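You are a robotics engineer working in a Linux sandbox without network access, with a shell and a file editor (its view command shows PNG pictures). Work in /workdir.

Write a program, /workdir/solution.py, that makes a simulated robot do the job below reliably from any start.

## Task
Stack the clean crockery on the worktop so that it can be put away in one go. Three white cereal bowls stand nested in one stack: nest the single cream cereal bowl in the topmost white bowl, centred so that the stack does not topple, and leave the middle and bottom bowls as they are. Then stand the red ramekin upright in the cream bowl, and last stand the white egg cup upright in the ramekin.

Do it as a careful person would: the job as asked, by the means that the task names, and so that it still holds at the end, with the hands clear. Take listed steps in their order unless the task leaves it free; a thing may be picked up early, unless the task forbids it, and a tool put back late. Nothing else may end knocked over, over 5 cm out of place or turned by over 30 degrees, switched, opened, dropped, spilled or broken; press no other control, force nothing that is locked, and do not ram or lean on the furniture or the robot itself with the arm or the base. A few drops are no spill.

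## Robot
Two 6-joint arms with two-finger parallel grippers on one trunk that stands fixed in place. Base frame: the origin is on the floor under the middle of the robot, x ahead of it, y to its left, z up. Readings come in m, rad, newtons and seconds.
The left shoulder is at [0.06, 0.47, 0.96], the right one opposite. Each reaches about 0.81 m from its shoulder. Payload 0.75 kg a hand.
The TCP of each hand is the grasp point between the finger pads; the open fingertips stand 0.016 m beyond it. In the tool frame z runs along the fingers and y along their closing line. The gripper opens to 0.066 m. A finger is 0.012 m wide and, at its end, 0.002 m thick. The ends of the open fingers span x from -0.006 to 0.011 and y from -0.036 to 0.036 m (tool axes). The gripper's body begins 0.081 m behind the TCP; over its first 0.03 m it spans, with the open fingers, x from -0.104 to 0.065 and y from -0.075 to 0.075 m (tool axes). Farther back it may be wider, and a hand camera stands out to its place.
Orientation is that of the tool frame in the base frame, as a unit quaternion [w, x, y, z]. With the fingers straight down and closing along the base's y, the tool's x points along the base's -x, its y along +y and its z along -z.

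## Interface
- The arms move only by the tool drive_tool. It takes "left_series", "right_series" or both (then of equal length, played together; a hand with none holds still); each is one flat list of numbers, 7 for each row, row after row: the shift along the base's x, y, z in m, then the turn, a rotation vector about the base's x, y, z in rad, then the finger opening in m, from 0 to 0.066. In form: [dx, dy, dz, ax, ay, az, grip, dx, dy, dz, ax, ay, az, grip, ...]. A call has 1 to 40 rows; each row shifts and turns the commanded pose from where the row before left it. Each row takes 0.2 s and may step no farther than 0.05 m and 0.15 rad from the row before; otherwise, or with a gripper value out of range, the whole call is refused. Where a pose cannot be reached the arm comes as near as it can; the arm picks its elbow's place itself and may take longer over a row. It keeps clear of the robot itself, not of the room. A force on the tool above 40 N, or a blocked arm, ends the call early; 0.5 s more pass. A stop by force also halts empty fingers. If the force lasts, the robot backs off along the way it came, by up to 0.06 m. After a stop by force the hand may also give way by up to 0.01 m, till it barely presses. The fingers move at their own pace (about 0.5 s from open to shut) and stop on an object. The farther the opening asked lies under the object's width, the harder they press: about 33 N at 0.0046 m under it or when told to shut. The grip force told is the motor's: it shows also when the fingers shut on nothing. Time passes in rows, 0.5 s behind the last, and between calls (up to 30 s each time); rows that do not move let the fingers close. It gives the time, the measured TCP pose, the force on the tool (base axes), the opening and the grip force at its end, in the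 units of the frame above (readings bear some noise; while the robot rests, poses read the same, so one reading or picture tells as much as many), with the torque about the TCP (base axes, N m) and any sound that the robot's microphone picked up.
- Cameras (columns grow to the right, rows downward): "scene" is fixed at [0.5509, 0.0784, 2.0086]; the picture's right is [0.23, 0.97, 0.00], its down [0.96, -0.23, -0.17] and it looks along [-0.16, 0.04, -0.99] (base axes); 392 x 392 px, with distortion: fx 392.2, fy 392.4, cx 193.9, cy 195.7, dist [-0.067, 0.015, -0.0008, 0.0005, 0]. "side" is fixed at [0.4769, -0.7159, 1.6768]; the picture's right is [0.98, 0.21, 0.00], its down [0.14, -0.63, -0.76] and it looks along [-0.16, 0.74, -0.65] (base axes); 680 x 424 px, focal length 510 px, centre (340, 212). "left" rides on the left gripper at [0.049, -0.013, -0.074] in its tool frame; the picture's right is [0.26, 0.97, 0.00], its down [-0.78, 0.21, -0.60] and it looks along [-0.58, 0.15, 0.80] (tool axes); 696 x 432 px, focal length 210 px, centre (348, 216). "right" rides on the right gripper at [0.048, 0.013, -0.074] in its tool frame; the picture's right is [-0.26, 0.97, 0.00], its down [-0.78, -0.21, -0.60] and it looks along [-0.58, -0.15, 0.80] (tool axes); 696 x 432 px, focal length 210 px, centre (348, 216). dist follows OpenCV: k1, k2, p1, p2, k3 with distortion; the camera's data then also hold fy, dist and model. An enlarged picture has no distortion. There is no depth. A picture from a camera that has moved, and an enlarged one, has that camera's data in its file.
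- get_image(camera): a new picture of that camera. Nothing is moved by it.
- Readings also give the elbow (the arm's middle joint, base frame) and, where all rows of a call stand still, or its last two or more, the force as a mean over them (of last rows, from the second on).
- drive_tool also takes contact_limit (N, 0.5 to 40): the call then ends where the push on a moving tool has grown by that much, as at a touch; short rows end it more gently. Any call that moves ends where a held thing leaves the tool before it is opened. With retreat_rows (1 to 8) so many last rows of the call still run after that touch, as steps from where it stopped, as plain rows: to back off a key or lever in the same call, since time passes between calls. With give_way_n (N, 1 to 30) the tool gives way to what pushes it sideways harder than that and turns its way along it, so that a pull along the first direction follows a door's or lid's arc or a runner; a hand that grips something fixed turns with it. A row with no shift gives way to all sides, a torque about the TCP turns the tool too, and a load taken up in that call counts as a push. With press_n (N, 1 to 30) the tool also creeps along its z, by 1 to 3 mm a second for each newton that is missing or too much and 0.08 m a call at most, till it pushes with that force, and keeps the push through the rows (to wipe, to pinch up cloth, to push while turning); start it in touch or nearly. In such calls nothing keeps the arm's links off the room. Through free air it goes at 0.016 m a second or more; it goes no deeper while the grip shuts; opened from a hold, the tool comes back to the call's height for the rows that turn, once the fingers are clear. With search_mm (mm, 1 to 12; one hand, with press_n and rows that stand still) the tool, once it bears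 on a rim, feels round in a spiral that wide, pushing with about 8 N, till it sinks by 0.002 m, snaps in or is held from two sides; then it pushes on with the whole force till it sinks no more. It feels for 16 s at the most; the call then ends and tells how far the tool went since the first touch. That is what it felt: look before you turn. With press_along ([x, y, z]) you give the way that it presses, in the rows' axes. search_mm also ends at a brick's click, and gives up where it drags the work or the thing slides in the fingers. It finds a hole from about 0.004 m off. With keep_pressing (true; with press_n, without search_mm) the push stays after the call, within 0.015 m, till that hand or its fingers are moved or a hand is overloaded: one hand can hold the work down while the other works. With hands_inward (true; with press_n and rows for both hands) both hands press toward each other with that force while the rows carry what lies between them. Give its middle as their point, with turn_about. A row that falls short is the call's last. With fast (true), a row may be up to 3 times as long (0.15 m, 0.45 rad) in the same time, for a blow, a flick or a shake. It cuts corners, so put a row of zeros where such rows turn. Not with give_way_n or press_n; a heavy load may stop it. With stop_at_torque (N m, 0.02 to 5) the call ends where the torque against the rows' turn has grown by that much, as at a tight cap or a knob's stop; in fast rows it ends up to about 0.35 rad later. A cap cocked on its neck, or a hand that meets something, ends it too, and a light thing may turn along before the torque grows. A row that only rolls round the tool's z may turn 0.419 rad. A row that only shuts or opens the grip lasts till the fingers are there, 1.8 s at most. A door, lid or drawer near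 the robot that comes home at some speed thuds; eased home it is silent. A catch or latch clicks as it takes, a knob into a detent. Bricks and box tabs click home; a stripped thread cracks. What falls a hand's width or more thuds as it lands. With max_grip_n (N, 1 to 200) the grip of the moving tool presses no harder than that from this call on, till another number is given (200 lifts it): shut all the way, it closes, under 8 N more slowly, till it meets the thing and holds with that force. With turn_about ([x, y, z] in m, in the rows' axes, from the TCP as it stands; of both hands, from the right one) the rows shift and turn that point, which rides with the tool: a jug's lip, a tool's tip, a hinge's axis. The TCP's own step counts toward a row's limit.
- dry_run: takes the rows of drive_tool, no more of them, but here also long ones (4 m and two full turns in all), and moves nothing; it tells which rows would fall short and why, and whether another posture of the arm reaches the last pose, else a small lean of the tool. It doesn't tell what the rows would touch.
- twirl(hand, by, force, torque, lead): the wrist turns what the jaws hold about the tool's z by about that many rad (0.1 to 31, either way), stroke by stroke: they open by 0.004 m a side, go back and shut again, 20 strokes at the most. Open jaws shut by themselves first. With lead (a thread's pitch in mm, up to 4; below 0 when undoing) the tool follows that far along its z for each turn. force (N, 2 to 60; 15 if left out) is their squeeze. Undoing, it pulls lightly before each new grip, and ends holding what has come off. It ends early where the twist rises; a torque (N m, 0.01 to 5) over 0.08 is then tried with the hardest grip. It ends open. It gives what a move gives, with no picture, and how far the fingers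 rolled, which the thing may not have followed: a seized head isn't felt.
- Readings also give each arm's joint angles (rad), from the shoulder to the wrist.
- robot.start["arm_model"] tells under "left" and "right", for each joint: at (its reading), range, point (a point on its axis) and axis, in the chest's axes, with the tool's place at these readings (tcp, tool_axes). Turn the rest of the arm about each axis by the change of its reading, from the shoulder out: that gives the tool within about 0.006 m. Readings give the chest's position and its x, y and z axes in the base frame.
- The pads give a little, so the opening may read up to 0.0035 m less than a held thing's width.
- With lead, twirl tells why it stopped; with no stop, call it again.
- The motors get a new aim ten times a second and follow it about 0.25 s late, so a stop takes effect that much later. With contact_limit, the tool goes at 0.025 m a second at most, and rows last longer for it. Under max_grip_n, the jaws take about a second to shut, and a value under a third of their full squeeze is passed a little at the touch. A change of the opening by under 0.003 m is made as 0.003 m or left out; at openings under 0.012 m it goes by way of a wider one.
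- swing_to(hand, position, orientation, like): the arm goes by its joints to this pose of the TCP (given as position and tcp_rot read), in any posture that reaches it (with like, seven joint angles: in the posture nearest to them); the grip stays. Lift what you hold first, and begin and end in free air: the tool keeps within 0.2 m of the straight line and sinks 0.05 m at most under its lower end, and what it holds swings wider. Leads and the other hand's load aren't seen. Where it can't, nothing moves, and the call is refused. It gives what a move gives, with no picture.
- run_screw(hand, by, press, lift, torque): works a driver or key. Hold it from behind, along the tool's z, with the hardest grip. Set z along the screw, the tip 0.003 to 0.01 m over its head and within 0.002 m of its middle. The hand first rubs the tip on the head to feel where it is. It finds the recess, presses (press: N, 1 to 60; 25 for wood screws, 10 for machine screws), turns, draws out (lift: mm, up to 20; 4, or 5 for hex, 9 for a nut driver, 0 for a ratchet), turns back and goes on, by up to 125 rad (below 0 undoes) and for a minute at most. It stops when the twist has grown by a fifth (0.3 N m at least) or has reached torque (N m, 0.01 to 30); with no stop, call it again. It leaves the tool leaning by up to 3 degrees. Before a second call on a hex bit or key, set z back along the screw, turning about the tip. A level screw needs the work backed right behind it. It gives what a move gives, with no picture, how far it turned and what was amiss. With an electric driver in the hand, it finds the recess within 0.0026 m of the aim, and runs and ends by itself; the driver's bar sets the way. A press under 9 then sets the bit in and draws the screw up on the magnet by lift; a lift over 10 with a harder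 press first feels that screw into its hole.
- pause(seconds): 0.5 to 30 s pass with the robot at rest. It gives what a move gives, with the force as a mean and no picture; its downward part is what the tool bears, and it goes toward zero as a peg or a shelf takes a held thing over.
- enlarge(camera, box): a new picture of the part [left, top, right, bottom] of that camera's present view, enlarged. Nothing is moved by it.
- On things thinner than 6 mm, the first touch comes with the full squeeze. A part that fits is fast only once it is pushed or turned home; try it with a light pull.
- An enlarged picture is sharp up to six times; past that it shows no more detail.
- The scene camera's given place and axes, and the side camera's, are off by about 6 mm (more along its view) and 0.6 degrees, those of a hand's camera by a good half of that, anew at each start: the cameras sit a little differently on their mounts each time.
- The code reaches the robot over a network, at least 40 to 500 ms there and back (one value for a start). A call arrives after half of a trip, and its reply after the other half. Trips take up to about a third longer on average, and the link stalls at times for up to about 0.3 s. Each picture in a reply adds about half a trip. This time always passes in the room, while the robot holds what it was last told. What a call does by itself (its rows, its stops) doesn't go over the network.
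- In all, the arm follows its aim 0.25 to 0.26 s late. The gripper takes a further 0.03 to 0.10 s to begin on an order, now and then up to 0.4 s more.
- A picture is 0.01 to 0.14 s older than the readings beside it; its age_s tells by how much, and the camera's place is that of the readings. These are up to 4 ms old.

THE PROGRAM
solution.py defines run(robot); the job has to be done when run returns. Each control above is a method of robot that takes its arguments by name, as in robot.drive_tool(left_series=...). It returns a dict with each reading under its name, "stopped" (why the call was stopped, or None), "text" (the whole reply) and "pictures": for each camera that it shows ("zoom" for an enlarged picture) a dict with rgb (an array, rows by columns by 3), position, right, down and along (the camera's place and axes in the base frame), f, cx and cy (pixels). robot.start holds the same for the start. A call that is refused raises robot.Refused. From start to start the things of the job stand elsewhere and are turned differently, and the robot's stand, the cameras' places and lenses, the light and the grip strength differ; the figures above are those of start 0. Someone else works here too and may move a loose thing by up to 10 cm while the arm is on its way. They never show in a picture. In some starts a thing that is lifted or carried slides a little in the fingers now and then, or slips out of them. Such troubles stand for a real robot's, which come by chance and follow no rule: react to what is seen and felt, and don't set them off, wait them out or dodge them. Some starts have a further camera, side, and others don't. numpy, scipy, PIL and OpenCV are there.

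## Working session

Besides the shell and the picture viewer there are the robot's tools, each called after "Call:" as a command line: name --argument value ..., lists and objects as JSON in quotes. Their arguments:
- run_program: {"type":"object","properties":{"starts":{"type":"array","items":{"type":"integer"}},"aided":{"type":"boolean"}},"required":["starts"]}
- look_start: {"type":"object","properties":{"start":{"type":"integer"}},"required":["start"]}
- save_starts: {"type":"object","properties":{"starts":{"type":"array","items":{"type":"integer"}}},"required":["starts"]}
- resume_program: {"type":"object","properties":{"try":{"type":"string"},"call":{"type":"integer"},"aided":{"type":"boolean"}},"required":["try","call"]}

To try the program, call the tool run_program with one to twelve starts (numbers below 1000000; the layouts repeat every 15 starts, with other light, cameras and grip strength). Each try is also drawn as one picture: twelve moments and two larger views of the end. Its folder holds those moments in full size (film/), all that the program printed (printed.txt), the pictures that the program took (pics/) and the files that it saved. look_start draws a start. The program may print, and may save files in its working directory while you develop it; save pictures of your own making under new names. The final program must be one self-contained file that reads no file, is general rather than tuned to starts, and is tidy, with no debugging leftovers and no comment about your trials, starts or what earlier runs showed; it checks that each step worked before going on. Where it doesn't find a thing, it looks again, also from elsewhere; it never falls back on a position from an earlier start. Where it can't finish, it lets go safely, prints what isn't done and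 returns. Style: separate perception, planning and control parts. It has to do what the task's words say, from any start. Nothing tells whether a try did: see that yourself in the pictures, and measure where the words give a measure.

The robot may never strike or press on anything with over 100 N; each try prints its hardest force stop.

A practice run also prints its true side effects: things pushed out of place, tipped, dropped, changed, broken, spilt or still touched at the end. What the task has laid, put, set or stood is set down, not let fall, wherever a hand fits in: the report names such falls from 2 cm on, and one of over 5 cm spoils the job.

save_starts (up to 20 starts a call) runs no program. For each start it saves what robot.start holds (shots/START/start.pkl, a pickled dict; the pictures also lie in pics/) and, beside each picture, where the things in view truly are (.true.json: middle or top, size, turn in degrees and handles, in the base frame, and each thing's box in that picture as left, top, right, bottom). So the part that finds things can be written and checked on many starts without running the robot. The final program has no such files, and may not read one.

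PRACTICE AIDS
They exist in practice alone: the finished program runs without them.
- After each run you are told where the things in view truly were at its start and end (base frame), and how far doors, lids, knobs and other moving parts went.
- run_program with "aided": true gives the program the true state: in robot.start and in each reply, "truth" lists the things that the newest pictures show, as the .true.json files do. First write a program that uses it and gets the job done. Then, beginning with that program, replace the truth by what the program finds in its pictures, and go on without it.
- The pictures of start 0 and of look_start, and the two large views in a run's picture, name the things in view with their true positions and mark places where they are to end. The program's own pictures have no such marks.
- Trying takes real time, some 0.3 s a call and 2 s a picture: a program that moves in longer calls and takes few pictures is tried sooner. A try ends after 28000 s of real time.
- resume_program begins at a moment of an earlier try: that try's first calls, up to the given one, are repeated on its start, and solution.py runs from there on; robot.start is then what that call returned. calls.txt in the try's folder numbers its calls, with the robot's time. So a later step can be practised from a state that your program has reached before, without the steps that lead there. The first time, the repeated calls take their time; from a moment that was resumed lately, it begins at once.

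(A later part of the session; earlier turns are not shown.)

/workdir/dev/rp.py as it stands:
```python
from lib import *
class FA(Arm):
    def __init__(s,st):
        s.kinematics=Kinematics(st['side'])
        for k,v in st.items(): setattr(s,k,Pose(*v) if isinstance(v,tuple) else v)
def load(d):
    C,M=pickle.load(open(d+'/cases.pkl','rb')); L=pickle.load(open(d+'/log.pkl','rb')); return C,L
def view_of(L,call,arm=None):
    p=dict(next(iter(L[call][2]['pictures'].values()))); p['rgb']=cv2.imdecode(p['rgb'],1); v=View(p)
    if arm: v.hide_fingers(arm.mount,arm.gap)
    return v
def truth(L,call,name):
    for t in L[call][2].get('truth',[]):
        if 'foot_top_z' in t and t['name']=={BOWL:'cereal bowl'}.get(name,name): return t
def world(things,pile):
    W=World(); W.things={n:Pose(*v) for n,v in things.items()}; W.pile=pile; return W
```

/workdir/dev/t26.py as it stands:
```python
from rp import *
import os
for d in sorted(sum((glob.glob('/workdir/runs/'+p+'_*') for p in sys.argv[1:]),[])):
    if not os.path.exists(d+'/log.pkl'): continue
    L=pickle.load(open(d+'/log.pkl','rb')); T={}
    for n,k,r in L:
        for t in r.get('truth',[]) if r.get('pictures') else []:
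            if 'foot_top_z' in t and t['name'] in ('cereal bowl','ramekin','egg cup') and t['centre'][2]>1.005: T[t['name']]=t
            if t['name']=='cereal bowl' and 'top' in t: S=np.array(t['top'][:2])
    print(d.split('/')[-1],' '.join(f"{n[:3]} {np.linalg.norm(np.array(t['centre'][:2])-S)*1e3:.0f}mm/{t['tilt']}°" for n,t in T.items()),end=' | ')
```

View /workdir/pics/v.png

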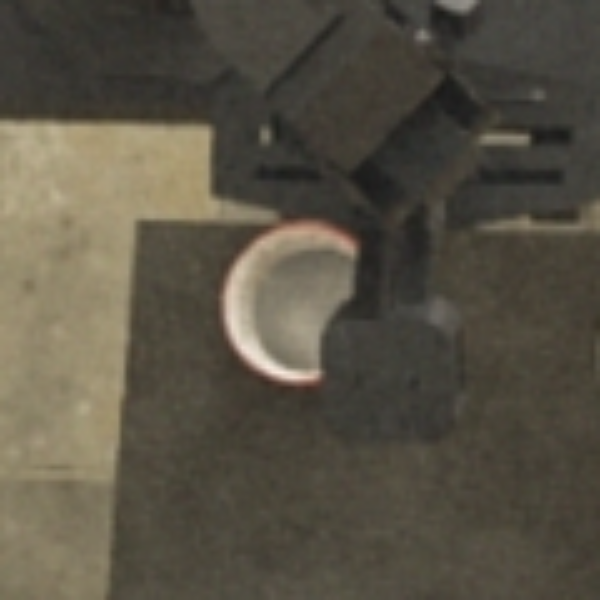

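Call:
run_program --starts '[102,103,104,105,106,107,108,109,110,111,112,113]' --aided true

```text
start 102: the program ran to its end; ended at 192 s after 96 calls; force stops 0; side effects: none; picture: runs/021_start102/film.png
truly, at the start (base frame, m): cereal bowl middle [0.41, 0.232, 0.944], turned 54.0 degrees; cereal bowl top [0.39, -0.015, 0.967], turned -90.0 degrees; ramekin middle [0.326, -0.232, 0.933], turned 171.0 degrees; bowl top [0.41, 0.232, 0.918], turned 54.0 degrees; egg cup middle [0.549, -0.18, 0.941], turned 103.0 degrees; ramekin top [0.326, -0.232, 0.918], turned 171.0 degrees; right hotplate lid middle [0.567, 0.725, 0.904], turned to -0.0 degrees (shut 0.0, open 88.0)
truly, at the end (base frame, m): cereal bowl middle [0.389, -0.014, 1.018], turned -25.0 degrees; cereal bowl top [0.39, -0.015, 0.967], turned -90.0 degrees; ramekin middle [0.389, -0.014, 1.022], turned -158.0 degrees; bowl top [0.389, -0.014, 0.992], turned -25.0 degrees; egg cup middle [0.389, -0.01, 1.038], turned 124.0 degrees; ramekin top [0.389, -0.015, 1.007], turned -158.0 degrees; right hotplate lid middle [0.567, 0.725, 0.904], turned to -0.0 degrees (shut 0.0, open 88.0)
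truly, parts that move: right hotplate lid turns from 0 (shut) to 88 (open) degrees: -0 at the start, -0 to -0 on the way, -0 at the end; right unit top drawer slides from 0 (shut) to 420 (open) mm: 0 at the start, 0 to 0 on the way, 0 at the end; salt mill head turns from 0 (shut) to 360 (open) degrees: 0 at the start, 0 to 0 on the way, 0 at the end
t15 PICK cream bowl left cost 1.9 depth 18 skew -10
t84 PICK ramekin right cost 4.4 depth 22 skew 10
t141 PICK egg cup right cost 1.5 depth 20 skew -35
Done: all is stacked.
end t192 calls 97 pictures 42 cpu 38

start 103: the program ran to its end; ended at 216 s after 120 calls; force stops 0; side effects: none; picture: runs/021_start103/film.png
truly, at the start (base frame, m): cereal bowl middle [0.517, 0.062, 0.944], turned 131.0 degrees; cereal bowl top [0.39, -0.16, 0.967], turned -90.0 degrees; ramekin middle [0.358, -0.313, 0.933], turned 66.0 degrees; bowl top [0.517, 0.062, 0.918], turned 131.0 degrees; egg cup middle [0.537, -0.321, 0.941], turned 45.0 degrees; ramekin top [0.358, -0.313, 0.918], turned 66.0 degrees; cereal bowl middle [0.39, -0.16, 0.993], turned -90.0 degrees; cereal bowl middle [0.39, -0.16, 0.969], turned -90.0 degrees; cereal bowl middle [0.39, -0.16, 0.944], turned -90.0 degrees; right hotplate lid middle [0.567, 0.575, 0.904], turned to -0.0 degrees (shut 0.0, open 88.0)
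truly, at the end (base frame, m): cereal bowl middle [0.391, -0.162, 1.018], turned 140.0 degrees; cereal bowl top [0.39, -0.16, 0.967], turned -90.0 degrees; ramekin middle [0.391, -0.162, 1.022], turned 15.0 degrees; bowl top [0.391, -0.162, 0.992], turned 140.0 degrees; egg cup middle [0.39, -0.162, 1.038], turned 75.0 degrees; ramekin top [0.391, -0.162, 1.007], turned 15.0 degrees; right hotplate lid middle [0.567, 0.575, 0.904], turned to -0.0 degrees (shut 0.0, open 88.0); cereal bowl middle [0.39, -0.16, 0.993], turned -90.0 degrees
truly, parts that move: right hotplate lid turns from 0 (shut) to 88 (open) degrees: -0 at the start, -0 to -0 on the way, -0 at the end; salt mill head turns from 0 (shut) to 360 (open) degrees: 0 at the start, 0 to 0 on the way, 0 at the end
t20 PICK cream bowl left cost 0.5 depth 21 skew -0 RELAY
t63 PICK cream bowl right cost 1.3 depth 18 skew 0
t122 PICK ramekin right cost 1.7 depth 22 skew -0
t175 PICK egg cup right cost 0.4 depth 22 skew 15
Done: all is stacked.
end t216 calls 121 pictures 51 cpu 32

start 104: the program ran to its end; ended at 252 s after 141 calls; force stops 0; side effects: none; picture: runs/021_start104/film.png
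truly, at the start (base frame, m): cereal bowl middle [0.512, 0.136, 0.944], turned 16.0 degrees; cereal bowl top [0.355, -0.13, 0.967], turned -90.0 degrees; ramekin middle [0.394, -0.265, 0.933], turned -94.0 degrees; bowl top [0.512, 0.136, 0.918], turned 16.0 degrees; egg cup middle [0.573, -0.26, 0.941], turned 152.0 degrees; ramekin top [0.394, -0.265, 0.918], turned -94.0 degrees; cereal bowl middle [0.355, -0.13, 0.993], turned -90.0 degrees; cereal bowl middle [0.355, -0.13, 0.969], turned -90.0 degrees; cereal bowl middle [0.355, -0.13, 0.944], turned -90.0 degrees; right hotplate lid middle [0.567, 0.525, 0.904], turned to -0.0 degrees (shut 0.0, open 88.0)
truly, at the end (base frame, m): cereal bowl middle [0.355, -0.13, 1.018], turned 16.0 degrees; cereal bowl top [0.355, -0.13, 0.967], turned -90.0 degrees; ramekin middle [0.355, -0.13, 1.022], turned -60.0 degrees; bowl top [0.355, -0.13, 0.992], turned 16.0 degrees; egg cup middle [0.357, -0.129, 1.038], turned 165.0 degrees; ramekin top [0.355, -0.13, 1.007], turned -60.0 degrees; right hotplate lid middle [0.567, 0.525, 0.904], turned to -0.0 degrees (shut 0.0, open 88.0); cereal bowl middle [0.355, -0.13, 0.993], turned -90.0 degrees
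truly, parts that move: right hotplate lid turns from 0 (shut) to 88 (open) degrees: -0 at the start, -0 to -0 on the way, -0 at the end; right unit top drawer slides from 0 (shut) to 420 (open) mm: 0 at the start, 0 to 0 on the way, 0 at the end; salt mill head turns from 0 (shut) to 360 (open) degrees: 0 at the start, 0 to 0 on the way, 0 at the end
t21 PICK cream bowl left cost 0.3 depth 21 skew -0 RELAY
t66 PICK cream bowl right cost 2.7 depth 18 skew 10
t126 PICK ramekin right cost 2.5 depth 22 skew 0
t183 PICK egg cup right cost 1.2 depth 20 skew -35
Setback: the egg cup is no longer before the fingers
t205 PICK egg cup right cost 1.7 depth 20 skew 30
Done: all is stacked.
end t252 calls 142 pictures 56 cpu 38

start 105: the program ran to its end; ended at 198 s after 97 calls; force stops 0; side effects: none; picture: runs/021_start105/film.png
truly, at the start (base frame, m): cereal bowl middle [0.433, 0.213, 0.944], turned -107.0 degrees; cereal bowl top [0.39, 0.02, 0.967], turned -90.0 degrees; ramekin middle [0.35, -0.132, 0.933], turned -156.0 degrees; bowl top [0.433, 0.213, 0.918], turned -107.0 degrees; egg cup middle [0.585, -0.216, 0.941], turned 155.0 degrees; ramekin top [0.35, -0.132, 0.918], turned -156.0 degrees; right hotplate lid middle [0.567, 0.575, 0.904], turned to -0.0 degrees (shut 0.0, open 88.0)
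truly, at the end (base frame, m): cereal bowl middle [0.39, 0.02, 1.018], turned -128.0 degrees; cereal bowl top [0.39, 0.02, 0.967], turned -90.0 degrees; ramekin middle [0.391, 0.02, 1.022], turned -133.0 degrees; bowl top [0.39, 0.02, 0.992], turned -128.0 degrees; egg cup middle [0.389, 0.018, 1.038], turned -175.0 degrees; ramekin top [0.391, 0.021, 1.007], turned -133.0 degrees; right hotplate lid middle [0.567, 0.575, 0.904], turned to -0.0 degrees (shut 0.0, open 88.0)
truly, parts that move: right hotplate lid turns from 0 (shut) to 88 (open) degrees: -0 at the start, -0 to -0 on the way, -0 at the end; salt mill head turns from 0 (shut) to 360 (open) degrees: 0 at the start, 0 to 0 on the way, 0 at the end
t17 PICK cream bowl left cost 1.4 depth 18 skew -0
t89 PICK ramekin right cost 6.1 depth 18 skew 20
t112 slid [1.8 0.1 5.5] [-0.9 -1.   0.2] depth 11.6
t148 PICK egg cup right cost 2.2 depth 19 skew -40
Done: all is stacked.
end t198 calls 98 pictures 43 cpu 37

start 106: the program ran to its end; ended at 234 s after 125 calls; force stops 0; side effects: none; picture: runs/021_start106/film.png
truly, at the start (base frame, m): cereal bowl middle [0.456, 0.029, 0.944], turned -73.0 degrees; cereal bowl top [0.39, -0.164, 0.967], turned -90.0 degrees; ramekin middle [0.335, -0.385, 0.933], turned 156.0 degrees; bowl top [0.456, 0.029, 0.918], turned -73.0 degrees; egg cup middle [0.528, -0.273, 0.941], turned -173.0 degrees; ramekin top [0.335, -0.385, 0.918], turned 156.0 degrees; cereal bowl middle [0.39, -0.164, 0.993], turned -90.0 degrees; cereal bowl middle [0.39, -0.164, 0.969], turned -90.0 degrees; cereal bowl middle [0.39, -0.164, 0.944], turned -90.0 degrees; right hotplate lid middle [0.567, 0.525, 0.904], turned to -0.0 degrees (shut 0.0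, open 88.0)
truly, at the end (base frame, m): cereal bowl middle [0.388, -0.165, 1.018], turned -77.0 degrees; cereal bowl top [0.39, -0.164, 0.967], turned -90.0 degrees; ramekin middle [0.388, -0.165, 1.022], turned 165.0 degrees; bowl top [0.388, -0.165, 0.992], turned -77.0 degrees; egg cup middle [0.388, -0.164, 1.038], turned -163.0 degrees; ramekin top [0.388, -0.165, 1.007], turned 165.0 degrees; right hotplate lid middle [0.567, 0.525, 0.904], turned to -0.0 degrees (shut 0.0, open 88.0); cereal bowl middle [0.39, -0.164, 0.993], turned -90.0 degrees; cereal bowl middle [0.39, -0.164, 0.969], turned -90.0 degrees
truly, parts that move: right hotplate lid turns from 0 (shut) to 88 (open) degrees: -0 at the start, -0 to -0 on the way, -0 at the end; right unit top drawer slides from 0 (shut) to 420 (open) mm: 0 at the start, 0 to 0 on the way, 0 at the end; salt mill head turns from 0 (shut) to 360 (open) degrees: 0 at the start, 0 to 0 on the way, 0 at the end
t20 PICK cream bowl left cost 0.4 depth 21 skew -0 RELAY
Setback: the cream bowl is no longer before the fingers
t41 PICK cream bowl left cost 0.3 depth 21 skew -0 RELAY
t83 PICK cream bowl right cost 1.5 depth 18 skew 0
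t143 PICK ramekin right cost 1.4 depth 22 skew -0
t193 PICK egg cup right cost 1.9 depth 19 skew -40
Done: all is stacked.
end t234 calls 126 pictures 54 cpu 40

start 107: the program ran to its end; ended at 262 s after 140 calls; force stops 0; side effects: none; picture: runs/021_start107/film.png
truly, at the start (base frame, m): cereal bowl middle [0.469, 0.066, 0.944], turned -102.0 degrees; cereal bowl top [0.44, -0.19, 0.967], turned -90.0 degrees; ramekin middle [0.478, -0.34, 0.933], turned 101.0 degrees; bowl top [0.469, 0.066, 0.918], turned -102.0 degrees; egg cup middle [0.622, -0.258, 0.941], turned 96.0 degrees; ramekin top [0.478, -0.34, 0.918], turned 101.0 degrees; cereal bowl middle [0.44, -0.19, 0.993], turned -90.0 degrees; cereal bowl middle [0.44, -0.19, 0.969], turned -90.0 degrees; cereal bowl middle [0.44, -0.19, 0.944], turned -90.0 degrees; right hotplate lid middle [0.617, 0.575, 0.904], turned to -0.0 degrees (shut 0.0, open 88.0)
truly, at the end (base frame, m): cereal bowl middle [0.44, -0.19, 1.018], turned -101.0 degrees; cereal bowl top [0.44, -0.19, 0.967], turned -90.0 degrees; ramekin middle [0.44, -0.19, 1.022], turned 37.0 degrees; bowl top [0.44, -0.19, 0.992], turned -101.0 degrees; egg cup middle [0.443, -0.184, 1.038], turned 104.0 degrees; ramekin top [0.44, -0.19, 1.007], turned 37.0 degrees; cereal bowl middle [0.44, -0.19, 0.993], turned -90.0 degrees; right hotplate lid middle [0.617, 0.575, 0.904], turned to -0.0 degrees (shut 0.0, open 88.0); cereal bowl middle [0.44, -0.19, 0.969], turned -90.0 degrees; cereal bowl middle [0.44, -0.19, 0.944], turned -90.0 degrees
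truly, parts that move: right hotplate lid turns from 0 (shut) to 88 (open) degrees: -0 at the start, -0 to -0 on the way, -0 at the end; right unit top drawer slides from 0 (shut) to 420 (open) mm: 0 at the start, 0 to 0 on the way, 0 at the end; salt mill head turns from 0 (shut) to 360 (open) degrees: 0 at the start, 0 to 0 on the way, 0 at the end
t22 PICK cream bowl left cost 0.5 depth 21 skew -0 RELAY
t50 slid [ 0.  -0.1  6.2] [ 0.  -0.3 -0. ] depth 13.6
t76 PICK cream bowl right cost 1.9 depth 18 skew -10
t86 slid [-0.   4.1  0.6] [-0.4  0.  -0.1] depth 16.7
t138 PICK ramekin right cost 2.4 depth 22 skew -0
t193 PICK egg cup right cost 1.8 depth 19 skew -40
t208 slid [ 4.4  0.  -5.1] [ 0.4 -1.   0.3] depth 26.0
t215 slid [ 2.7 -0.  -3. ] [0.1 0.3 0.1] depth 30.0
Setback: the egg cup doesn't stand in the pile as it should
Done: all is stacked.
end t262 calls 141 pictures 58 cpu 45

start 108: the program ran to its end; ended at 335 s after 176 calls; force stops 0; side effects: none; picture: runs/021_start108/film.png
truly, at the start (base frame, m): cereal bowl middle [0.62, 0.135, 0.944], turned -157.0 degrees; cereal bowl top [0.551, -0.13, 0.967], turned -90.0 degrees; ramekin middle [0.411, -0.314, 0.933], turned -179.0 degrees; bowl top [0.62, 0.135, 0.918], turned -157.0 degrees; egg cup middle [0.646, -0.313, 0.941], turned -80.0 degrees; ramekin top [0.411, -0.314, 0.918], turned -179.0 degrees; right hotplate lid middle [0.667, 0.525, 0.904], turned to -0.0 degrees (shut 0.0, open 88.0)
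truly, at the end (base frame, m): cereal bowl middle [0.551, -0.132, 1.018], turned 172.0 degrees; cereal bowl top [0.551, -0.13, 0.967], turned -90.0 degrees; ramekin middle [0.551, -0.132, 1.022], turned -164.0 degrees; bowl top [0.551, -0.132, 0.992], turned 172.0 degrees; egg cup middle [0.551, -0.13, 1.038], turned -74.0 degrees; ramekin top [0.551, -0.132, 1.007], turned -164.0 degrees
truly, parts that move: right hotplate lid turns from 0 (shut) to 88 (open) degrees: -0 at the start, -0 to -0 on the way, -0 at the end; right unit top drawer slides from 0 (shut) to 420 (open) mm: 0 at the start, 0 to 0 on the way, 0 at the end; salt mill head turns from 0 (shut) to 360 (open) degrees: 0 at the start, 0 to 0 on the way, 0 at the end
t25 PICK cream bowl left cost 1.3 depth 21 skew -20 RELAY
t43 slid [-3.3  0.   9. ] [ 6.1 -0.9  2.3] depth 13.2
t72 PICK cream bowl right cost 2.2 depth 18 skew -10
t138 PICK ramekin right cost 7.8 depth 18 skew 20
t151 slid [1.7 0.1 5.6] [-0.6  0.4  0. ] depth 11.5
Setback: the ramekin has slid down the fingers
t184 PICK ramekin right cost 7.8 depth 18 skew 20
Setback: right arm: stopped in row 9 (right hand): the held thing left the tool; the commanded pose is now th
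t221 PICK ramekin right cost 8.3 depth 18 skew 30
t278 PICK egg cup right cost 2.3 depth 19 skew -40
Done: all is stacked.
end t335 calls 177 pictures 69 cpu 76

start 109: the program ran to its end; ended at 189 s after 97 calls; force stops 0; side effects: none; picture: runs/021_start109/film.png
truly, at the start (base frame, m): cereal bowl middle [0.38, 0.169, 0.944], turned -85.0 degrees; cereal bowl top [0.349, -0.08, 0.967], turned -90.0 degrees; ramekin middle [0.319, -0.333, 0.933], turned 136.0 degrees; bowl top [0.38, 0.169, 0.918], turned -85.0 degrees; egg cup middle [0.517, -0.269, 0.941], turned 171.0 degrees; ramekin top [0.319, -0.333, 0.918], turned 136.0 degrees; cereal bowl middle [0.349, -0.08, 0.993], turned -90.0 degrees; cereal bowl middle [0.349, -0.08, 0.969], turned -90.0 degrees; cereal bowl middle [0.349, -0.08, 0.944], turned -90.0 degrees; right hotplate lid middle [0.567, 0.575, 0.904], turned to -0.0 degrees (shut 0.0, open 88.0)
truly, at the end (base frame, m): cereal bowl middle [0.349, -0.081, 1.018], turned -124.0 degrees; cereal bowl top [0.349, -0.08, 0.967], turned -90.0 degrees; ramekin middle [0.348, -0.082, 1.022], turned 173.0 degrees; bowl top [0.349, -0.081, 0.992], turned -124.0 degrees; egg cup middle [0.351, -0.08, 1.038], turned -159.0 degrees; ramekin top [0.348, -0.083, 1.007], turned 173.0 degrees; right hotplate lid middle [0.567, 0.575, 0.904], turned to -0.0 degrees (shut 0.0, open 88.0)
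truly, parts that move: right hotplate lid turns from 0 (shut) to 88 (open) degrees: -0 at the start, -0 to -0 on the way, -0 at the end; salt mill head turns from 0 (shut) to 360 (open) degrees: 0 at the start, 0 to 0 on the way, 0 at the end
t18 PICK cream bowl left cost 2.4 depth 18 skew -10
t77 PICK ramekin right cost 1.0 depth 26 skew 0
t140 PICK egg cup right cost 0.6 depth 21 skew 20
Done: all is stacked.
end t189 calls 98 pictures 42 cpu 29

start 110: the program ran to its end; ended at 185 s after 101 calls; force stops 0; side effects: none; picture: runs/021_start110/film.png
truly, at the start (base frame, m): cereal bowl middle [0.472, 0.166, 0.944], turned 4.0 degrees; cereal bowl top [0.423, -0.03, 0.967], turned -90.0 degrees; ramekin middle [0.349, -0.268, 0.933], turned 63.0 degrees; bowl top [0.472, 0.166, 0.918], turned 4.0 degrees; egg cup middle [0.606, -0.161, 0.941], turned 97.0 degrees; ramekin top [0.349, -0.268, 0.918], turned 63.0 degrees; right hotplate lid middle [0.567, 0.625, 0.904], turned to -0.0 degrees (shut 0.0, open 88.0)
truly, at the end (base frame, m): cereal bowl middle [0.423, -0.028, 1.018], turned -35.0 degrees; cereal bowl top [0.423, -0.03, 0.967], turned -90.0 degrees; ramekin middle [0.422, -0.027, 1.022], turned 89.0 degrees; bowl top [0.423, -0.028, 0.992], turned -35.0 degrees; egg cup middle [0.42, -0.024, 1.039], turned 118.0 degrees; ramekin top [0.422, -0.027, 1.007], turned 89.0 degrees; right hotplate lid middle [0.567, 0.625, 0.904], turned to -0.0 degrees (shut 0.0, open 88.0)
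truly, parts that move: right hotplate lid turns from 0 (shut) to 88 (open) degrees: -0 at the start, -0 to -0 on the way, -0 at the end; salt mill head turns from 0 (shut) to 360 (open) degrees: 0 at the start, 0 to 0 on the way, 0 at the end
t17 PICK cream bowl left cost 2.3 depth 18 skew -10
t82 PICK ramekin right cost 6.5 depth 18 skew 20
t135 PICK egg cup right cost 2.2 depth 19 skew -40
Done: all is stacked.
end t185 calls 102 pictures 44 cpu 37

start 111: the program ran to its end; ended at 251 s after 138 calls; force stops 1, the hardest at 40 N; side effects: none; picture: runs/021_start111/film.png
truly, at the start (base frame, m): cereal bowl middle [0.498, -0.007, 0.944], turned 139.0 degrees; cereal bowl top [0.44, -0.212, 0.967], turned -90.0 degrees; ramekin middle [0.379, -0.402, 0.933], turned 175.0 degrees; bowl top [0.498, -0.007, 0.918], turned 139.0 degrees; egg cup middle [0.487, -0.392, 0.941], turned -129.0 degrees; ramekin top [0.379, -0.402, 0.918], turned 175.0 degrees; cereal bowl middle [0.44, -0.212, 0.993], turned -90.0 degrees; cereal bowl middle [0.44, -0.212, 0.969], turned -90.0 degrees; cereal bowl middle [0.44, -0.212, 0.944], turned -90.0 degrees; right hotplate lid middle [0.617, 0.575, 0.904], turned to -0.0 degrees (shut 0.0, open 88.0)
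truly, at the end (base frame, m): cereal bowl middle [0.439, -0.213, 1.018], turned 139.0 degrees; cereal bowl top [0.44, -0.212, 0.967], turned -90.0 degrees; ramekin middle [0.438, -0.213, 1.022], turned 93.0 degrees; bowl top [0.439, -0.213, 0.992], turned 139.0 degrees; egg cup middle [0.439, -0.213, 1.038], turned -109.0 degrees; ramekin top [0.438, -0.212, 1.007], turned 93.0 degrees; cereal bowl middle [0.44, -0.212, 0.993], turned -90.0 degrees; cereal bowl middle [0.44, -0.212, 0.969], turned -90.0 degrees; right hotplate lid middle [0.617, 0.575, 0.904], turned to -0.0 degrees (shut 0.0, open 88.0); cereal bowl middle [0.44, -0.212, 0.944], turned -90.0 degrees
truly, parts that move: right hotplate lid turns from 0 (shut) to 88 (open) degrees: -0 at the start, -0 to -0 on the way, -0 at the end; right unit top drawer slides from 0 (shut) to 420 (open) mm: 0 at the start, 0 to 0 on the way, 0 at the end; salt mill head turns from 0 (shut) to 360 (open) degrees: 0 at the start, 0 to 0 on the way, 0 at the end
t20 PICK cream bowl right cost 2.4 depth 18 skew -10
Setback: the cream bowl is no longer before the fingers
t52 PICK cream bowl right cost 8.4 depth 18 skew 20
Setback: right arm: stopped in row 10 (right hand): the force on the tool passed its limit at 40 N (the readi
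t104 PICK cream bowl right cost 1.3 depth 18 skew 0
t159 PICK ramekin right cost 1.8 depth 22 skew -0
t214 PICK egg cup right cost 0.8 depth 22 skew 10
Done: all is stacked.
end t251 calls 139 pictures 55 cpu 39

start 112: the program ran to its end; ended at 223 s after 122 calls; force stops 0; side effects: none; picture: runs/021_start112/film.png
truly, at the start (base frame, m): cereal bowl middle [0.5, 0.261, 0.944], turned -108.0 degrees; cereal bowl top [0.39, 0.027, 0.967], turned -90.0 degrees; ramekin middle [0.333, -0.202, 0.933], turned 47.0 degrees; bowl top [0.5, 0.261, 0.918], turned -108.0 degrees; egg cup middle [0.512, -0.034, 0.941], turned 66.0 degrees; ramekin top [0.333, -0.202, 0.918], turned 47.0 degrees; right hotplate lid middle [0.567, 0.625, 0.904], turned to -0.0 degrees (shut 0.0, open 88.0)
truly, at the end (base frame, m): cereal bowl middle [0.391, 0.03, 1.018], turned -138.0 degrees; cereal bowl top [0.39, 0.027, 0.967], turned -90.0 degrees; ramekin middle [0.391, 0.03, 1.022], turned 76.0 degrees; bowl top [0.391, 0.03, 0.992], turned -138.0 degrees; egg cup middle [0.391, 0.03, 1.038], turned 68.0 degrees; ramekin top [0.391, 0.03, 1.007], turned 76.0 degrees; right hotplate lid middle [0.567, 0.625, 0.904], turned to -0.0 degrees (shut 0.0, open 88.0)
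truly, parts that move: right hotplate lid turns from 0 (shut) to 88 (open) degrees: -0 at the start, -0 to -0 on the way, -0 at the end; right unit top drawer slides from 0 (shut) to 420 (open) mm: 0 at the start, 0 to 0 on the way, 0 at the end; salt mill head turns from 0 (shut) to 360 (open) degrees: 0 at the start, 0 to 0 on the way, 0 at the end
t16 PICK cream bowl left cost 1.4 depth 18 skew 0
t82 PICK ramekin right cost 6.0 depth 18 skew 20
t112 slid [1.9 0.1 5.7] [-0.9  0.4  0.2] depth 9.3
t138 PICK egg cup right cost 5.5 depth 19 skew -40
t150 slid [-3.8  0.4  2.5] [-3.2 -1.7 -2.7] depth 14.2
Setback: the egg cup has slid down the fingers
t159 slid [ 3.5 -0.1 -3.5] [1.4 2.8 1.2] depth 18.0
t184 PICK egg cup right cost 3.8 depth 18 skew -45
Done: all is stacked.
end t222 calls 123 pictures 55 cpu 56

start 113: the program ran to its end; ended at 188 s after 105 calls; force stops 0; side effects: none; picture: runs/021_start113/film.png
truly, at the start (base frame, m): cereal bowl middle [0.523, 0.262, 0.944], turned 25.0 degrees; cereal bowl top [0.35, 0.07, 0.967], turned -90.0 degrees; ramekin middle [0.323, -0.197, 0.933], turned -52.0 degrees; bowl top [0.523, 0.262, 0.918], turned 25.0 degrees; egg cup middle [0.442, -0.067, 0.941], turned -172.0 degrees; ramekin top [0.323, -0.197, 0.918], turned -52.0 degrees; cereal bowl middle [0.35, 0.07, 0.993], turned -90.0 degrees; cereal bowl middle [0.35, 0.07, 0.969], turned -90.0 degrees; right hotplate lid middle [0.567, 0.725, 0.904], turned to -0.0 degrees (shut 0.0, open 88.0)
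truly, at the end (base frame, m): cereal bowl middle [0.348, 0.071, 1.018], turned -5.0 degrees; cereal bowl top [0.35, 0.07, 0.967], turned -90.0 degrees; ramekin middle [0.348, 0.071, 1.022], turned -26.0 degrees; bowl top [0.348, 0.071, 0.992], turned -5.0 degrees; egg cup middle [0.349, 0.073, 1.038], turned -153.0 degrees; ramekin top [0.349, 0.071, 1.007], turned -26.0 degrees; right hotplate lid middle [0.567, 0.725, 0.904], turned to -0.0 degrees (shut 0.0, open 88.0)
truly, parts that move: right hotplate lid turns from 0 (shut) to 88 (open) degrees: -0 at the start, -0 to -0 on the way, -0 at the end; right unit top drawer slides from 0 (shut) to 420 (open) mm: 0 at the start, 0 to 0 on the way, 0 at the end; salt mill head turns from 0 (shut) to 360 (open) degrees: 0 at the start, 0 to 0 on the way, 0 at the end; right unit middle drawer slides from 0 (shut) to 420 (open) mm: 0 at the start, 0 to 0 on the way, 0 at the end
t16 PICK cream bowl left cost 1.3 depth 18 skew -0
Setback: the cream bowl is no longer before the fingers
t35 PICK cream bowl left cost 1.3 depth 18 skew 0
t98 PICK ramekin right cost 8.0 depth 18 skew 20
t148 PICK egg cup right cost 3.0 depth 19 skew 40
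Done: all is stacked.
end t188 calls 106 pictures 47 cpu 46
```

```bash
cd /workdir; python3 dev/t26.py 021; sed -n 1,62p runs/021_start111/dev.txt | cut -c1-215
```

```text
021_start102 cer 1mm/0° ram 1mm/1° egg 5mm/1° | 021_start103 cer 2mm/0° ram 2mm/1° egg 2mm/1° | 021_start104 cer 0mm/0° ram 0mm/1° egg 2mm/1° | 021_start105 cer 0mm/0° ram 1mm/0° egg 2mm/0° | 021_start106 cer 2mm/0° ram 2mm/1° egg 2mm/1° | 021_start107 cer 0mm/0° ram 0mm/0° egg 7mm/0° | 021_start108 cer 2mm/0° ram 2mm/0° egg 0mm/0° | 021_start109 cer 1mm/0° ram 2mm/2° egg 2mm/2° | 021_start110 cer 2mm/0° ram 3mm/2° egg 7mm/2° | 021_start111 cer 1mm/0° ram 2mm/1° egg 1mm/1° | 021_start112 cer 3mm/0° ram 3mm/1° egg 3mm/1° | 021_start113 cer 2mm/0° ram 2mm/1° egg 3mm/1° |    #1 t3 l rows 7 want [-13.8  70.4  11.5] miss [-1.6  1.1  0.1]  [ 284.9  541.2 1169.5] gap 65.9 f 0 F [13.  2. 13.]  
   #2 t6 r rows 11 want [  29.9 -208.9  -47.6] miss [-1.1 -2.1  0.5]  [ 285.4 -542.2 1169.9] gap 65.9 f 0 F [10. -4. 13.]  
P1 survey missing [] {'white': [431.0, -218.0, 0], 'cream': [492.0, -8.0, 0], 'ramek': [368.0, -406.0, 0], 'egg c': [479.0, -397.0, 0]} ['TRUE [498.  -7. 944.] tilt 0', 'TRUE [ 379. -402.  933.] tilt 0', 'TRUE [ 487
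   #4 t18 r rows 29 want [ 149.   473.8 -112.2] miss [-7.2  5.3  0.7]  [ 427.2  -63.1 1058.4] gap 33.9 f 0 F [15. 19. 10.]  
   #5 t20 r rows 4 want [ 7.2 -5.3 -0.7] miss [-0.8  0.8 -2.2]  [ 433.6  -67.6 1055.5] gap 33.9 f 0 F [17. 20. 11.]  
P2 locate True cream 0.97/147 fits 1 offset [-2.9 -2.8 -3.6] change [-2.9 -2.8 -3.6] twist [-2.3  0.6  0. ] 
>> t20 PICK cream bowl right cost 2.4 depth 18 skew -10
   #7 t22 r rows 6 want [  3.3   2.1 -39.4] miss [ 0.2 -0.3 -5.1]  [ 437.5  -65.9 1011.2] gap 33.9 f 0 F [18. 23.  6.]  
   #8 t23 r rows 3 want [-0.2  0.3  5.1] miss [-1.3 -0.5 -0.8]  [ 436.   -66.1 1015.5] gap 33.9 f 0 F [-1.  0. -9.]  
P3 locate False cream 0.14/153 fits 5 offset [-2.9 -2.8 -3.6] change [0. 0. 0.] twist [-2.3  0.6  0. ] TRUE [593. -29. 944.] tilt 0
>> Setback: the cream bowl is no longer before the fingers
   #10 t27 r rows 10 want [-6.4 -7.8 38.7] miss [ 2.2 -0.5  0.9]  [ 432.5  -74.2 1055.4] gap 33.9 f 0 F [ -2.  -3. -10.]  
   #11 t33 r rows 29 want [-146.  -465.9  114. ] miss [-1.5 -1.5 -1.5]  [ 285.  -541.6 1167.9] gap 33.9 f 0 F [ 9. -1.  6.]  
P4 survey missing [] {'cream': [588.0, -31.0, 0], 'ramek': [368.0, -406.0, 0], 'egg c': [479.0, -397.0, 0]} ['TRUE [593. -29. 944.] tilt 0', 'TRUE [ 379. -402.  933.] tilt 0', 'TRUE [ 487. -392.  941.] tilt 0']
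   #13 t46 r rows 29 want [ 246.4  455.8 -109.6] miss [-4.8  3.9  4.9]  [ 526.6  -81.9 1063.2] gap 33.9 f 0 F [-14. -15.  -6.]  
P5 locate True cream 0.98/115 fits 1 offset [-3.3 -3.  -2.1] change [-0.4 -0.2  1.5] twist [-2.2  0.1  0. ] 
   #15 t50 r rows 17 want [-19.6  54.4  -1.5] miss [ -1.4  -3.4 -10.6]  [ 506.1  -30.7 1050.5] gap 33.9 f 0 F [-24. -20. -12.]  
   #16 t52 r rows 6 want [ 1.4  3.4 10.6] miss [ 2.1 -0.3  2.6]  [ 509.6  -27.6 1063.7] gap 33.9 f 0 F [-1. -1.  2.]  
P6 locate True cream 0.99/125 fits 1 offset [-5.3 -1.8 -7.6] change [-1.9  1.2 -5.5] twist [-2.  1.  0.] 
>> t52 PICK cream bowl right cost 8.4 depth 18 skew 20
   #18 t54 r rows 6 want [ -0.6  -1.  -42.3] miss [-1.9 -0.   2.4]  [ 507.5  -28.6 1024. ] gap 33.9 f 0 F [-14. -12.  -6.]  
   #19 t56 r rows 3 want [ 1.9  0.  -2.4] miss [-1.7  0.5 -3.5]  [ 507.7  -28.1 1018.1] gap 33.9 f 0 F [-22. -19.  -7.]  
   #20 t57 r rows 3 want [ 1.7 -0.5  3.5] miss [2.4 0.2 0.2]  [ 511.8  -28.4 1021.8] gap 33.9 f 0 F [8. 8. 1.]  
   #21 t58 r rows 3 want [-2.4 -0.2 -0.2] miss [ 1.6 -0.4 -1.4]  [ 511.   -29.  1020.2] gap 33.9 f 0 F [16. 13.  3.]  
   #22 t59 r rows 3 want [-1.6  0.4  1.4] miss [-0.1  0.4 -1.2]  [ 509.3  -28.2 1020.4] gap 33.9 f 0 F [11.  9. -1.]  
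P7 locate True cream 0.98/159 fits 1 offset [-5.1 -2.1 -7. ] change [ 0.2 -0.3  0.6] twist [-2.1  1.1  0. ] 
   #24 t62 r rows 10 want [  9.6  -0.2 -38.2] miss [-3.1 -2.1  5.5]  [516.2 -30.4 987.8] gap 33.9 f 0 F [-12. -11.  -1.]  
   #25 t64 r rows 3 want [ 3.1  2.1 -5.5] miss [1.  1.8 1.3]  [520.3 -26.5 983.6] gap 33.9 f 0 F [-25. -22.  -9.]  
   #26 t65 r rows 3 want [-1.  -1.8 -1.3] miss [-1.9 -0.5 -4. ]  [517.4 -28.8 978.3] gap 33.9 f 0 F [-24. -21.  -8.]  
   #27 t66 r rows 3 want [1.9 0.5 4. ] miss [-0.1 -0.3 -1.3]  [519.2 -28.6 981. ] gap 33.9 f 0 F [-7. -7. -8.]  
P8 locate True cream 0.96/188 fits 1 offset [-5.4 -1.9 -6. ] change [-0.3  0.2  1.1] twist [-2.   1.3  0. ] 
   #29 t68 r rows 3 d [0. 0. 0.] [0. 0. 0.] g0 -> [521.1 -28.4 983.1] gap 4.2 f 33 F [14. 13.  3.]  
P9 grip True cream 0.96/159 fits 1 centre [587.8 -30.6 944.2] tilt 0.6 slid [0.2 1.8 0.3] [-1.2  0.3  0.5] depth 17.1 TRUE [593. -29. 944.] tilt 1
   #31 t71 r rows 10 d [-3.4 -3.  36.3] [ 2.3 -2.2 -0.5] g0 -> [ 519.7  -29.7 1002.3] gap 4.2 f 33 F [-12. -12.  -6.] stopped in row 10 (right hand): the force on the tool passed its limit at 40 N (the readings are 
>> Setback: right arm: stopped in row 10 (right hand): the force on the tool passed its limit at 40 N (the readings are from after the stop); the commanded pose is now the measured one
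P10 grip True cream 0.95/162 fits 6 centre [584.5 -32.9 959.5] tilt 4.5 slid [ 0.4  0.3 -0.3] [-3.8 -0.1  2.1] depth 17.2 TRUE [590. -31. 959.] tilt 4
   #33 t77 r rows 14 want [-142.7    3.1    9.1] miss [  0.5  -0.4 -25.8]  [377.9 -27.2 985.9] gap 4.2 f 33 F [15. 18.  2.]  
   #34 t79 r rows 8 want [-0.5  0.4 25.8] miss [-0.8 -0.7  6.8]  [ 376.6  -27.5 1018.5] gap 4.2 f 33 F [10. 12. -3.]  
P11 grip True cream 0.91/160 fits 1 centre [443.4 -16.3 981.5] tilt 0.9 slid [ 0.  -0.  -0.1] [-0.1 -0.2  0.1] depth 17.3 TRUE [450. -14. 982.] tilt 1
   #36 t82 r rows 8 want [  0.1   0.8 -24.9] miss [-2.  -1.  10.9]  [ 375.3  -27.7 1004.5] gap 4.2 f 33 F [4. 5. 5.]  
   #37 t84 r rows 6 want [  2.    1.  -10.9] miss [-0.2  0.8 -0.3]  [377.1 -25.9 993.3] gap 4.2 f 33 F [-12. -16.  -8.]  
P12 grip True cream 0.95/166 fits 1 centre [443.9 -16.3 955.6] tilt 0.2 slid [ 0.  0. -0.] [-0.2 -0.   0.1] depth 17.3 TRUE [451. -13. 956.] tilt 0
   #39 t86 r rows 7 want [ -0.6  -0.3 -15.8] miss [-0.3  0.1  3. ]  [377.  -26.5 980.6] gap 4.2 f 33 F [4. 7. 9.]  
   #40 t87 r rows 3 d [0. 0. 0.] [0. 0. 0.] g14 -> [377.1 -26.  979.7] gap 14.1 f 0 F [4. 7. 5.]  
   #41 t90 r rows 10 want [-13.6  -2.8  37.5] miss [ 1.5  1.8 -4.2]  [ 365.  -27. 1013.] gap 14.1 f 0 F [ -0.  -1. -10.]  
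P13 locate True cream 0.99/144 fits 1 offset [-5.4 -2.3 -5.8] change [-0.  -0.4  0.1] twist [-1.9  1.1  0. ] 
   #43 t96 r rows 25 want [ -79.1 -513.   156. ] miss [ 1.6 -1.   7.3]  [ 288.1 -541.1 1176.7] gap 14.1 f 0 F [ -7.   2. -12.]  
P14 survey missing [] {'cream': [445.0, -16.0, 0], 'ramek': [369.0, -406.0, 0], 'egg c': [479.0, -397.0, 0]} ['TRUE [450. -13. 944.] tilt 0', 'TRUE [ 379. -402.  933.] tilt 0', 'TRUE [ 487. -392.  941.] tilt 0']
   #45 t104 r rows 26 want [  87.9  489.4 -112.3] miss [ 2.2 -2.7 -1.5]  [ 378.2  -54.4 1062.9] gap 34.2 f 0 F [17. 22. 11.]  
P15 locate True cream 0.98/140 fits 1 offset [-2.7 -4.  -5. ] change [ 2.8 -1.8  0.9] twist [-2.2  0.9  0. ] 
>> t104 PICK cream bowl right cost 1.3 depth 18 skew 0
   #47 t107 r rows 7 want [ -5.8   4.6 -44.5] miss [-1.9 -0.6  0.4]  [ 371.3  -50.6 1018.9] gap 34.2 f 0 F [8. 9. 8.]  
P16 locate True cream 0.99/164 fits 1 offset [-2.5 -3.8 -4.5] change [0.1 0.2 0.4] twist [-2.3  0.7  0. ] 
   #49 t110 r rows 10 want [  9.9   5.3 -39.9] miss [-2.6 -2.4  7.7]  [379.2 -47.6 987.1] gap 34.2 f 0 F [2. 4. 7.]  
   #50 t111 r rows 4 want [ 2.6  2.4 -7.7] miss [ 0.9 -0.2 -2.4]  [382.7 -45.4 977. ] gap 34.2 f 0 F [-13. -18.  -7.]  
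   #51 t112 r rows 3 want [-0.9  0.2  2.4] miss [ 0.1  1.  -0.4]  [381.9 -44.2 979. ] gap 34.2 f 0 F [-3. -3. -7.]  
P17 locate True cream 0.96/187 fits 1 offset [-2.9 -3.1 -3.9] change [-0.4  0.7  0.6] twist [-2.4  0.8  0. ] 
   #53 t114 r rows 3 d [0. 0. 0.] [0. 0. 0.] g0 -> [383.5 -44.1 981.7] gap 4.2 f 33 F [-3. -3. -1.]  
P18 grip True cream 0.96/141 fits 1 centre [445.  -15.5 944.8] tilt 1.2 slid [-0.4  0.9  0.2] [-1.4  0.2 -0.6] depth 17.1 TRUE [450. -13. 945.] tilt 1
   #55 t117 r rows 10 want [ 0.7  0.6 40. ] miss [-0.9 -0.2 -7.1]  [ 383.9  -43.8 1014.9] gap 4.2 f 34 F [-15. -21. -12.]  
P19 grip True cream 0.96/141 fits 1 centre [443.3 -15.7 972.9] tilt 5.3 slid [-0.3  0.3  0. ] [ 1.4 -0.  -0.3] depth 16.9 TRUE [449. -14. 973.] tilt 5
   #57 t119 r rows 7 want [ 54.5 -33.    4.6] miss [-2.   1.6 -9.3]  [ 436.9  -74.9 1010.3] gap 4.2 f 33 F [12. 15. -1.]  
```

```bash
cd /workdir; tail -42 runs/021_start107/dev.txt | cut -c1-200 | grep -v 'locate True cream'; echo; tail -22 runs/021_start110/dev.txt | cut -c1-200| grep -v 'locate True cream'
```

```text
   #110 t206 r rows 4 want [ 1.6 -0.3 10.1] miss [-0.7  0.3 -0. ]  [ 616.  -261.8 1001.8] gap 45.6 f 33 F [ -2.  -1. -10.]  
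P46 grip True egg c 0.93/97 fits 1 centre [ 634.6 -256.4  981.5] tilt 1.7 slid [-0.   0.1 -0.3] [-0.1 -0.8 -0.1] depth 19.3 TRUE [ 624. -258.  981.] tilt 0
   #112 t208 r rows 4 want [-30.9  -1.3  -0.8] miss [ 0.7 -0.1  2.6]  [ 586.7 -263.3 1003.8] gap 44.5 f 29 F [23.  5.  1.]  
P47 grip True egg c 0.96/108 fits 6 centre [ 605.6 -257.9  990.2] tilt 1.1 slid [ 4.4  0.  -5.1] [ 0.4 -1.   0.3] depth 26.0 TRUE [ 595. -259.  990.] tilt 2
   #114 t215 r rows 17 want [-158.5   67.3  139.6] miss [-2.3  3.1  2.8]  [ 426.9 -193.3 1146. ] gap 43.8 f 27 F [16.  6.  8.]  
P48 grip True egg c 0.91/80 fits 6 centre [ 444.5 -186.3 1136.9] tilt 0.6 slid [ 2.7 -0.  -3. ] [0.1 0.3 0.1] depth 30.0 TRUE [ 433. -186. 1137.] tilt 4
   #116 t220 r rows 11 want [  8.1  -3.7 -45.6] miss [-2.3 -0.9  0.6]  [ 433.6 -197.9 1101.1] gap 43.8 f 26 F [2. 2. 7.]  
P49 grip True egg c 0.90/63 fits 1 centre [ 444.5 -190.7 1091.1] tilt 0.3 slid [-0. -0.  0.] [-0. -0. -0.] depth 30.0 TRUE [ 440. -191. 1092.] tilt 3
   #118 t223 r rows 8 want [  1.    1.3 -23.4] miss [-0.2 -0.2  1.2]  [ 435.2 -197.  1078.8] gap 43.8 f 26 F [3. 1. 7.]  
P50 grip True egg c 0.86/33 fits 1 centre [ 446.4 -190.  1069.4] tilt 0.3 slid [-0. -0.  0.] [-0. -0. -0.] depth 29.9 TRUE [ 442. -190. 1069.] tilt 3
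   #120 t225 r rows 6 want [ -0.6   0.6 -12.5] miss [-0.9 -0.6  0.2]  [ 434.2 -197.2 1066.4] gap 43.8 f 26 F [ 3. -0.  8.]  
P51 grip True egg c 0.87/32 fits 1 centre [ 446.4 -190.1 1057.4] tilt 0.2 slid [ 0.  -0.   0.1] [-0.   0.1 -0. ] depth 29.9 TRUE [ 441. -190. 1057.] tilt 3
   #122 t227 r rows 3 want [-0.3  1.  -6.3] miss [-1.4  0.6 -0.3]  [ 433.8 -195.6 1059.7] gap 43.8 f 26 F [2. 2. 7.]  
P52 grip True egg c 0.87/33 fits 1 centre [ 445.5 -189.  1050.7] tilt 0.2 slid [ 0.  0. -0.] [0. 0. 0.] depth 29.9 TRUE [ 441. -189. 1050.] tilt 3
   #124 t229 r rows 3 d [0. 0. 0.] [0. 0. 0.] g64 -> [ 433.9 -195.7 1059. ] gap 63.8 f 0 F [3. 2. 6.]  
   #125 t231 r rows 10 want [-0.7 -1.4 40. ] miss [-0.2  0.6 -2.3]  [ 433.  -196.5 1096.7] gap 63.8 f 0 F [ -0.   0. -10.]  
P53 measure False egg c 0.65/33 fits 4 centre [ 445.9 -189.1 1051.2] tilt 0.3 off seat [-0.3  0.6 10.2] TRUE [ 443. -184. 1038.] tilt 0
   #127 t234 r rows 7 want [ 0.  0. 45.] miss [-1.   0.6  0.4]  [ 432.8 -195.7 1142.3] gap 63.8 f 0 F [-13.  -7. -12.]  
P54 measure False egg c 0.73/24 fits 4 centre [ 445.9 -189.1 1051.2] tilt 0.3 off seat [-0.3  0.6 10.2] TRUE [ 443. -184. 1038.] tilt 0
>> Setback: the egg cup doesn't stand in the pile as it should
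   #129 t240 r rows 21 want [-146.9 -344.3   27.2] miss [ 1.4  3.1 -0.7]  [ 287.9 -537.  1168.7] gap 63.8 f 0 F [ -7.   5. -13.]  
P55 survey missing ['egg cup'] {} ['TRUE [ 443. -184. 1038.] tilt 0']
   #131 t243 l rows 9 want [-77.6 113.9  -0.8] miss [-0.4 -0.5  0.5]  [ 207.   655.2 1169.9] gap 13.9 f 0 F [-4. -8. -9.]  
   #132 t245 r rows 9 want [ -80.5 -118.7    0.7] miss [-0.2 -2.8  0.3]  [ 207.2 -658.5 1169.7] gap 63.8 f 0 F [ -5.   8. -11.]  
P56 survey missing ['egg cup'] {} ['TRUE [ 443. -184. 1038.] tilt 0']
P57 survey missing ['egg cup'] {} ['TRUE [ 443. -184. 1038.] tilt 0']
   #135 t250 l rows 9 want [  79.5 -115.1   -0.5] miss [ 0.7 -0.6 -0.9]  [ 287.2  539.5 1168.5] gap 13.9 f 0 F [-9. -1. -8.]  
   #136 t254 r rows 16 want [240.8 352.2 -21.6] miss [-10.4   4.3  13.3]  [ 437.6 -302.  1161.4] gap 63.8 f 0 F [ 6. -1.  9.]  
   #137 t256 r rows 7 want [ 10.4  -4.3 -13.3] miss [  3.6   1.5 -11.3]  [ 451.6 -304.8 1136.8] gap 63.8 f 0 F [-5.  1. -1.]  
   #138 t258 r rows 6 want [-3.6 -1.5 11.3] miss [ 0.8 -0.3 -1.9]  [ 448.8 -306.6 1146.2] gap 63.8 f 0 F [ 4.  2. -5.]  
P58 measure True egg c 0.92/28 fits 1 centre [ 449.3 -185.  1040.5] tilt 0.3 off seat [ 3.4  4.6 -0.5] TRUE [ 443. -184. 1038.] tilt 0
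   #140 t262 r rows 16 want [-162.9 -233.7   23.2] miss [0.4 1.2 2.4]  [ 286.9 -538.9 1171.8] gap 63.8 f 0 F [10. -3. 10.]  
>> Done: all is stacked.
>> end t262 calls 141 pictures 58 cpu 45

P39 grip True egg c 0.91/35 fits 1 centre [ 424.5   -9.5 1059.1] tilt 0.6 slid [ 0. -0.  0.] [0.  0.1 0. ] depth 20.4 TRUE [ 424.  -27. 1059.] tilt 3
   #89 t168 r rows 6 want [ -2.2   1.5 -11.6] miss [-1.8 -1.  -0.4]  [ 416.1  -33.6 1059.8] gap 46.1 f 33 F [6. 5. 6.]  
P40 grip True egg c 0.91/34 fits 1 centre [ 421.9   -9.  1047.4] tilt 0.5 slid [ 0.  -0.   0.1] [0.  0.2 0. ] depth 20.4 TRUE [ 422.  -26. 1047.] tilt 3
   #91 t170 r rows 3 want [ 0.4  0.8 -5.7] miss [-1.4 -0.5  2. ]  [ 416.2  -33.2 1056. ] gap 46.1 f 33 F [5. 3. 7.]  
P41 grip True egg c 0.91/34 fits 1 centre [ 422.2   -8.6 1043.9] tilt 0.5 slid [ 0. -0. -0.] [0. 0. 0.] depth 20.5 TRUE [ 422.  -26. 1043.] tilt 3
   #93 t172 r rows 3 want [ 0.   0.4 -3.7] miss [-1.9 -0.1  2.5]  [ 415.2  -32.9 1054.8] gap 46.1 f 33 F [-1. -1.  4.]  
P42 grip True egg c 0.90/33 fits 1 centre [ 421.9   -8.  1042.6] tilt 0.3 slid [ 0. -0.  0.] [0.  0.1 0. ] depth 20.5 TRUE [ 421.  -25. 1041.] tilt 3
   #95 t174 r rows 1 d [-3.3 -0.6  4.4] [0. 0. 0.] g0 -> [ 413.5  -31.3 1054.1] gap 46.1 f 32 F [ 0. -2. -0.]  
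   #96 t175 r rows 3 d [0. 0. 0.] [0. 0. 0.] g64 -> [ 412.4  -30.9 1053.8] gap 64.0 f 0 F [1. 2. 0.]  
   #97 t178 r rows 10 want [ 0.1 -1.9 40. ] miss [-0.9  0.5 -1.3]  [ 411.6  -32.3 1092.5] gap 64.0 f 0 F [ -3.  -0. -10.]  
P43 measure True egg c 0.92/27 fits 1 centre [ 421.3   -7.1 1041.1] tilt 0.4 off seat [-1.3  0.9  1. ] TRUE [ 420.  -24. 1039.] tilt 2
   #99 t180 r rows 7 want [ 0.  0. 45.] miss [-1.4 -1.1  6.3]  [ 411.3  -33.4 1144.2] gap 64.0 f 0 F [-16. -16. -14.]  
P44 measure True egg c 1.00/21 fits 1 centre [ 421.4   -7.  1040.9] tilt 0.6 off seat [-1.3  0.9  0.9] TRUE [ 420.  -24. 1039.] tilt 2
   #101 t185 r rows 20 want [-125.8 -507.    25.5] miss [ 1.8  1.7 -6.4]  [ 288.3 -538.4 1163. ] gap 64.0 f 0 F [ -8.   4. -14.]  
>> Done: all is stacked.
>> end t185 calls 102 pictures 44 cpu 37
```

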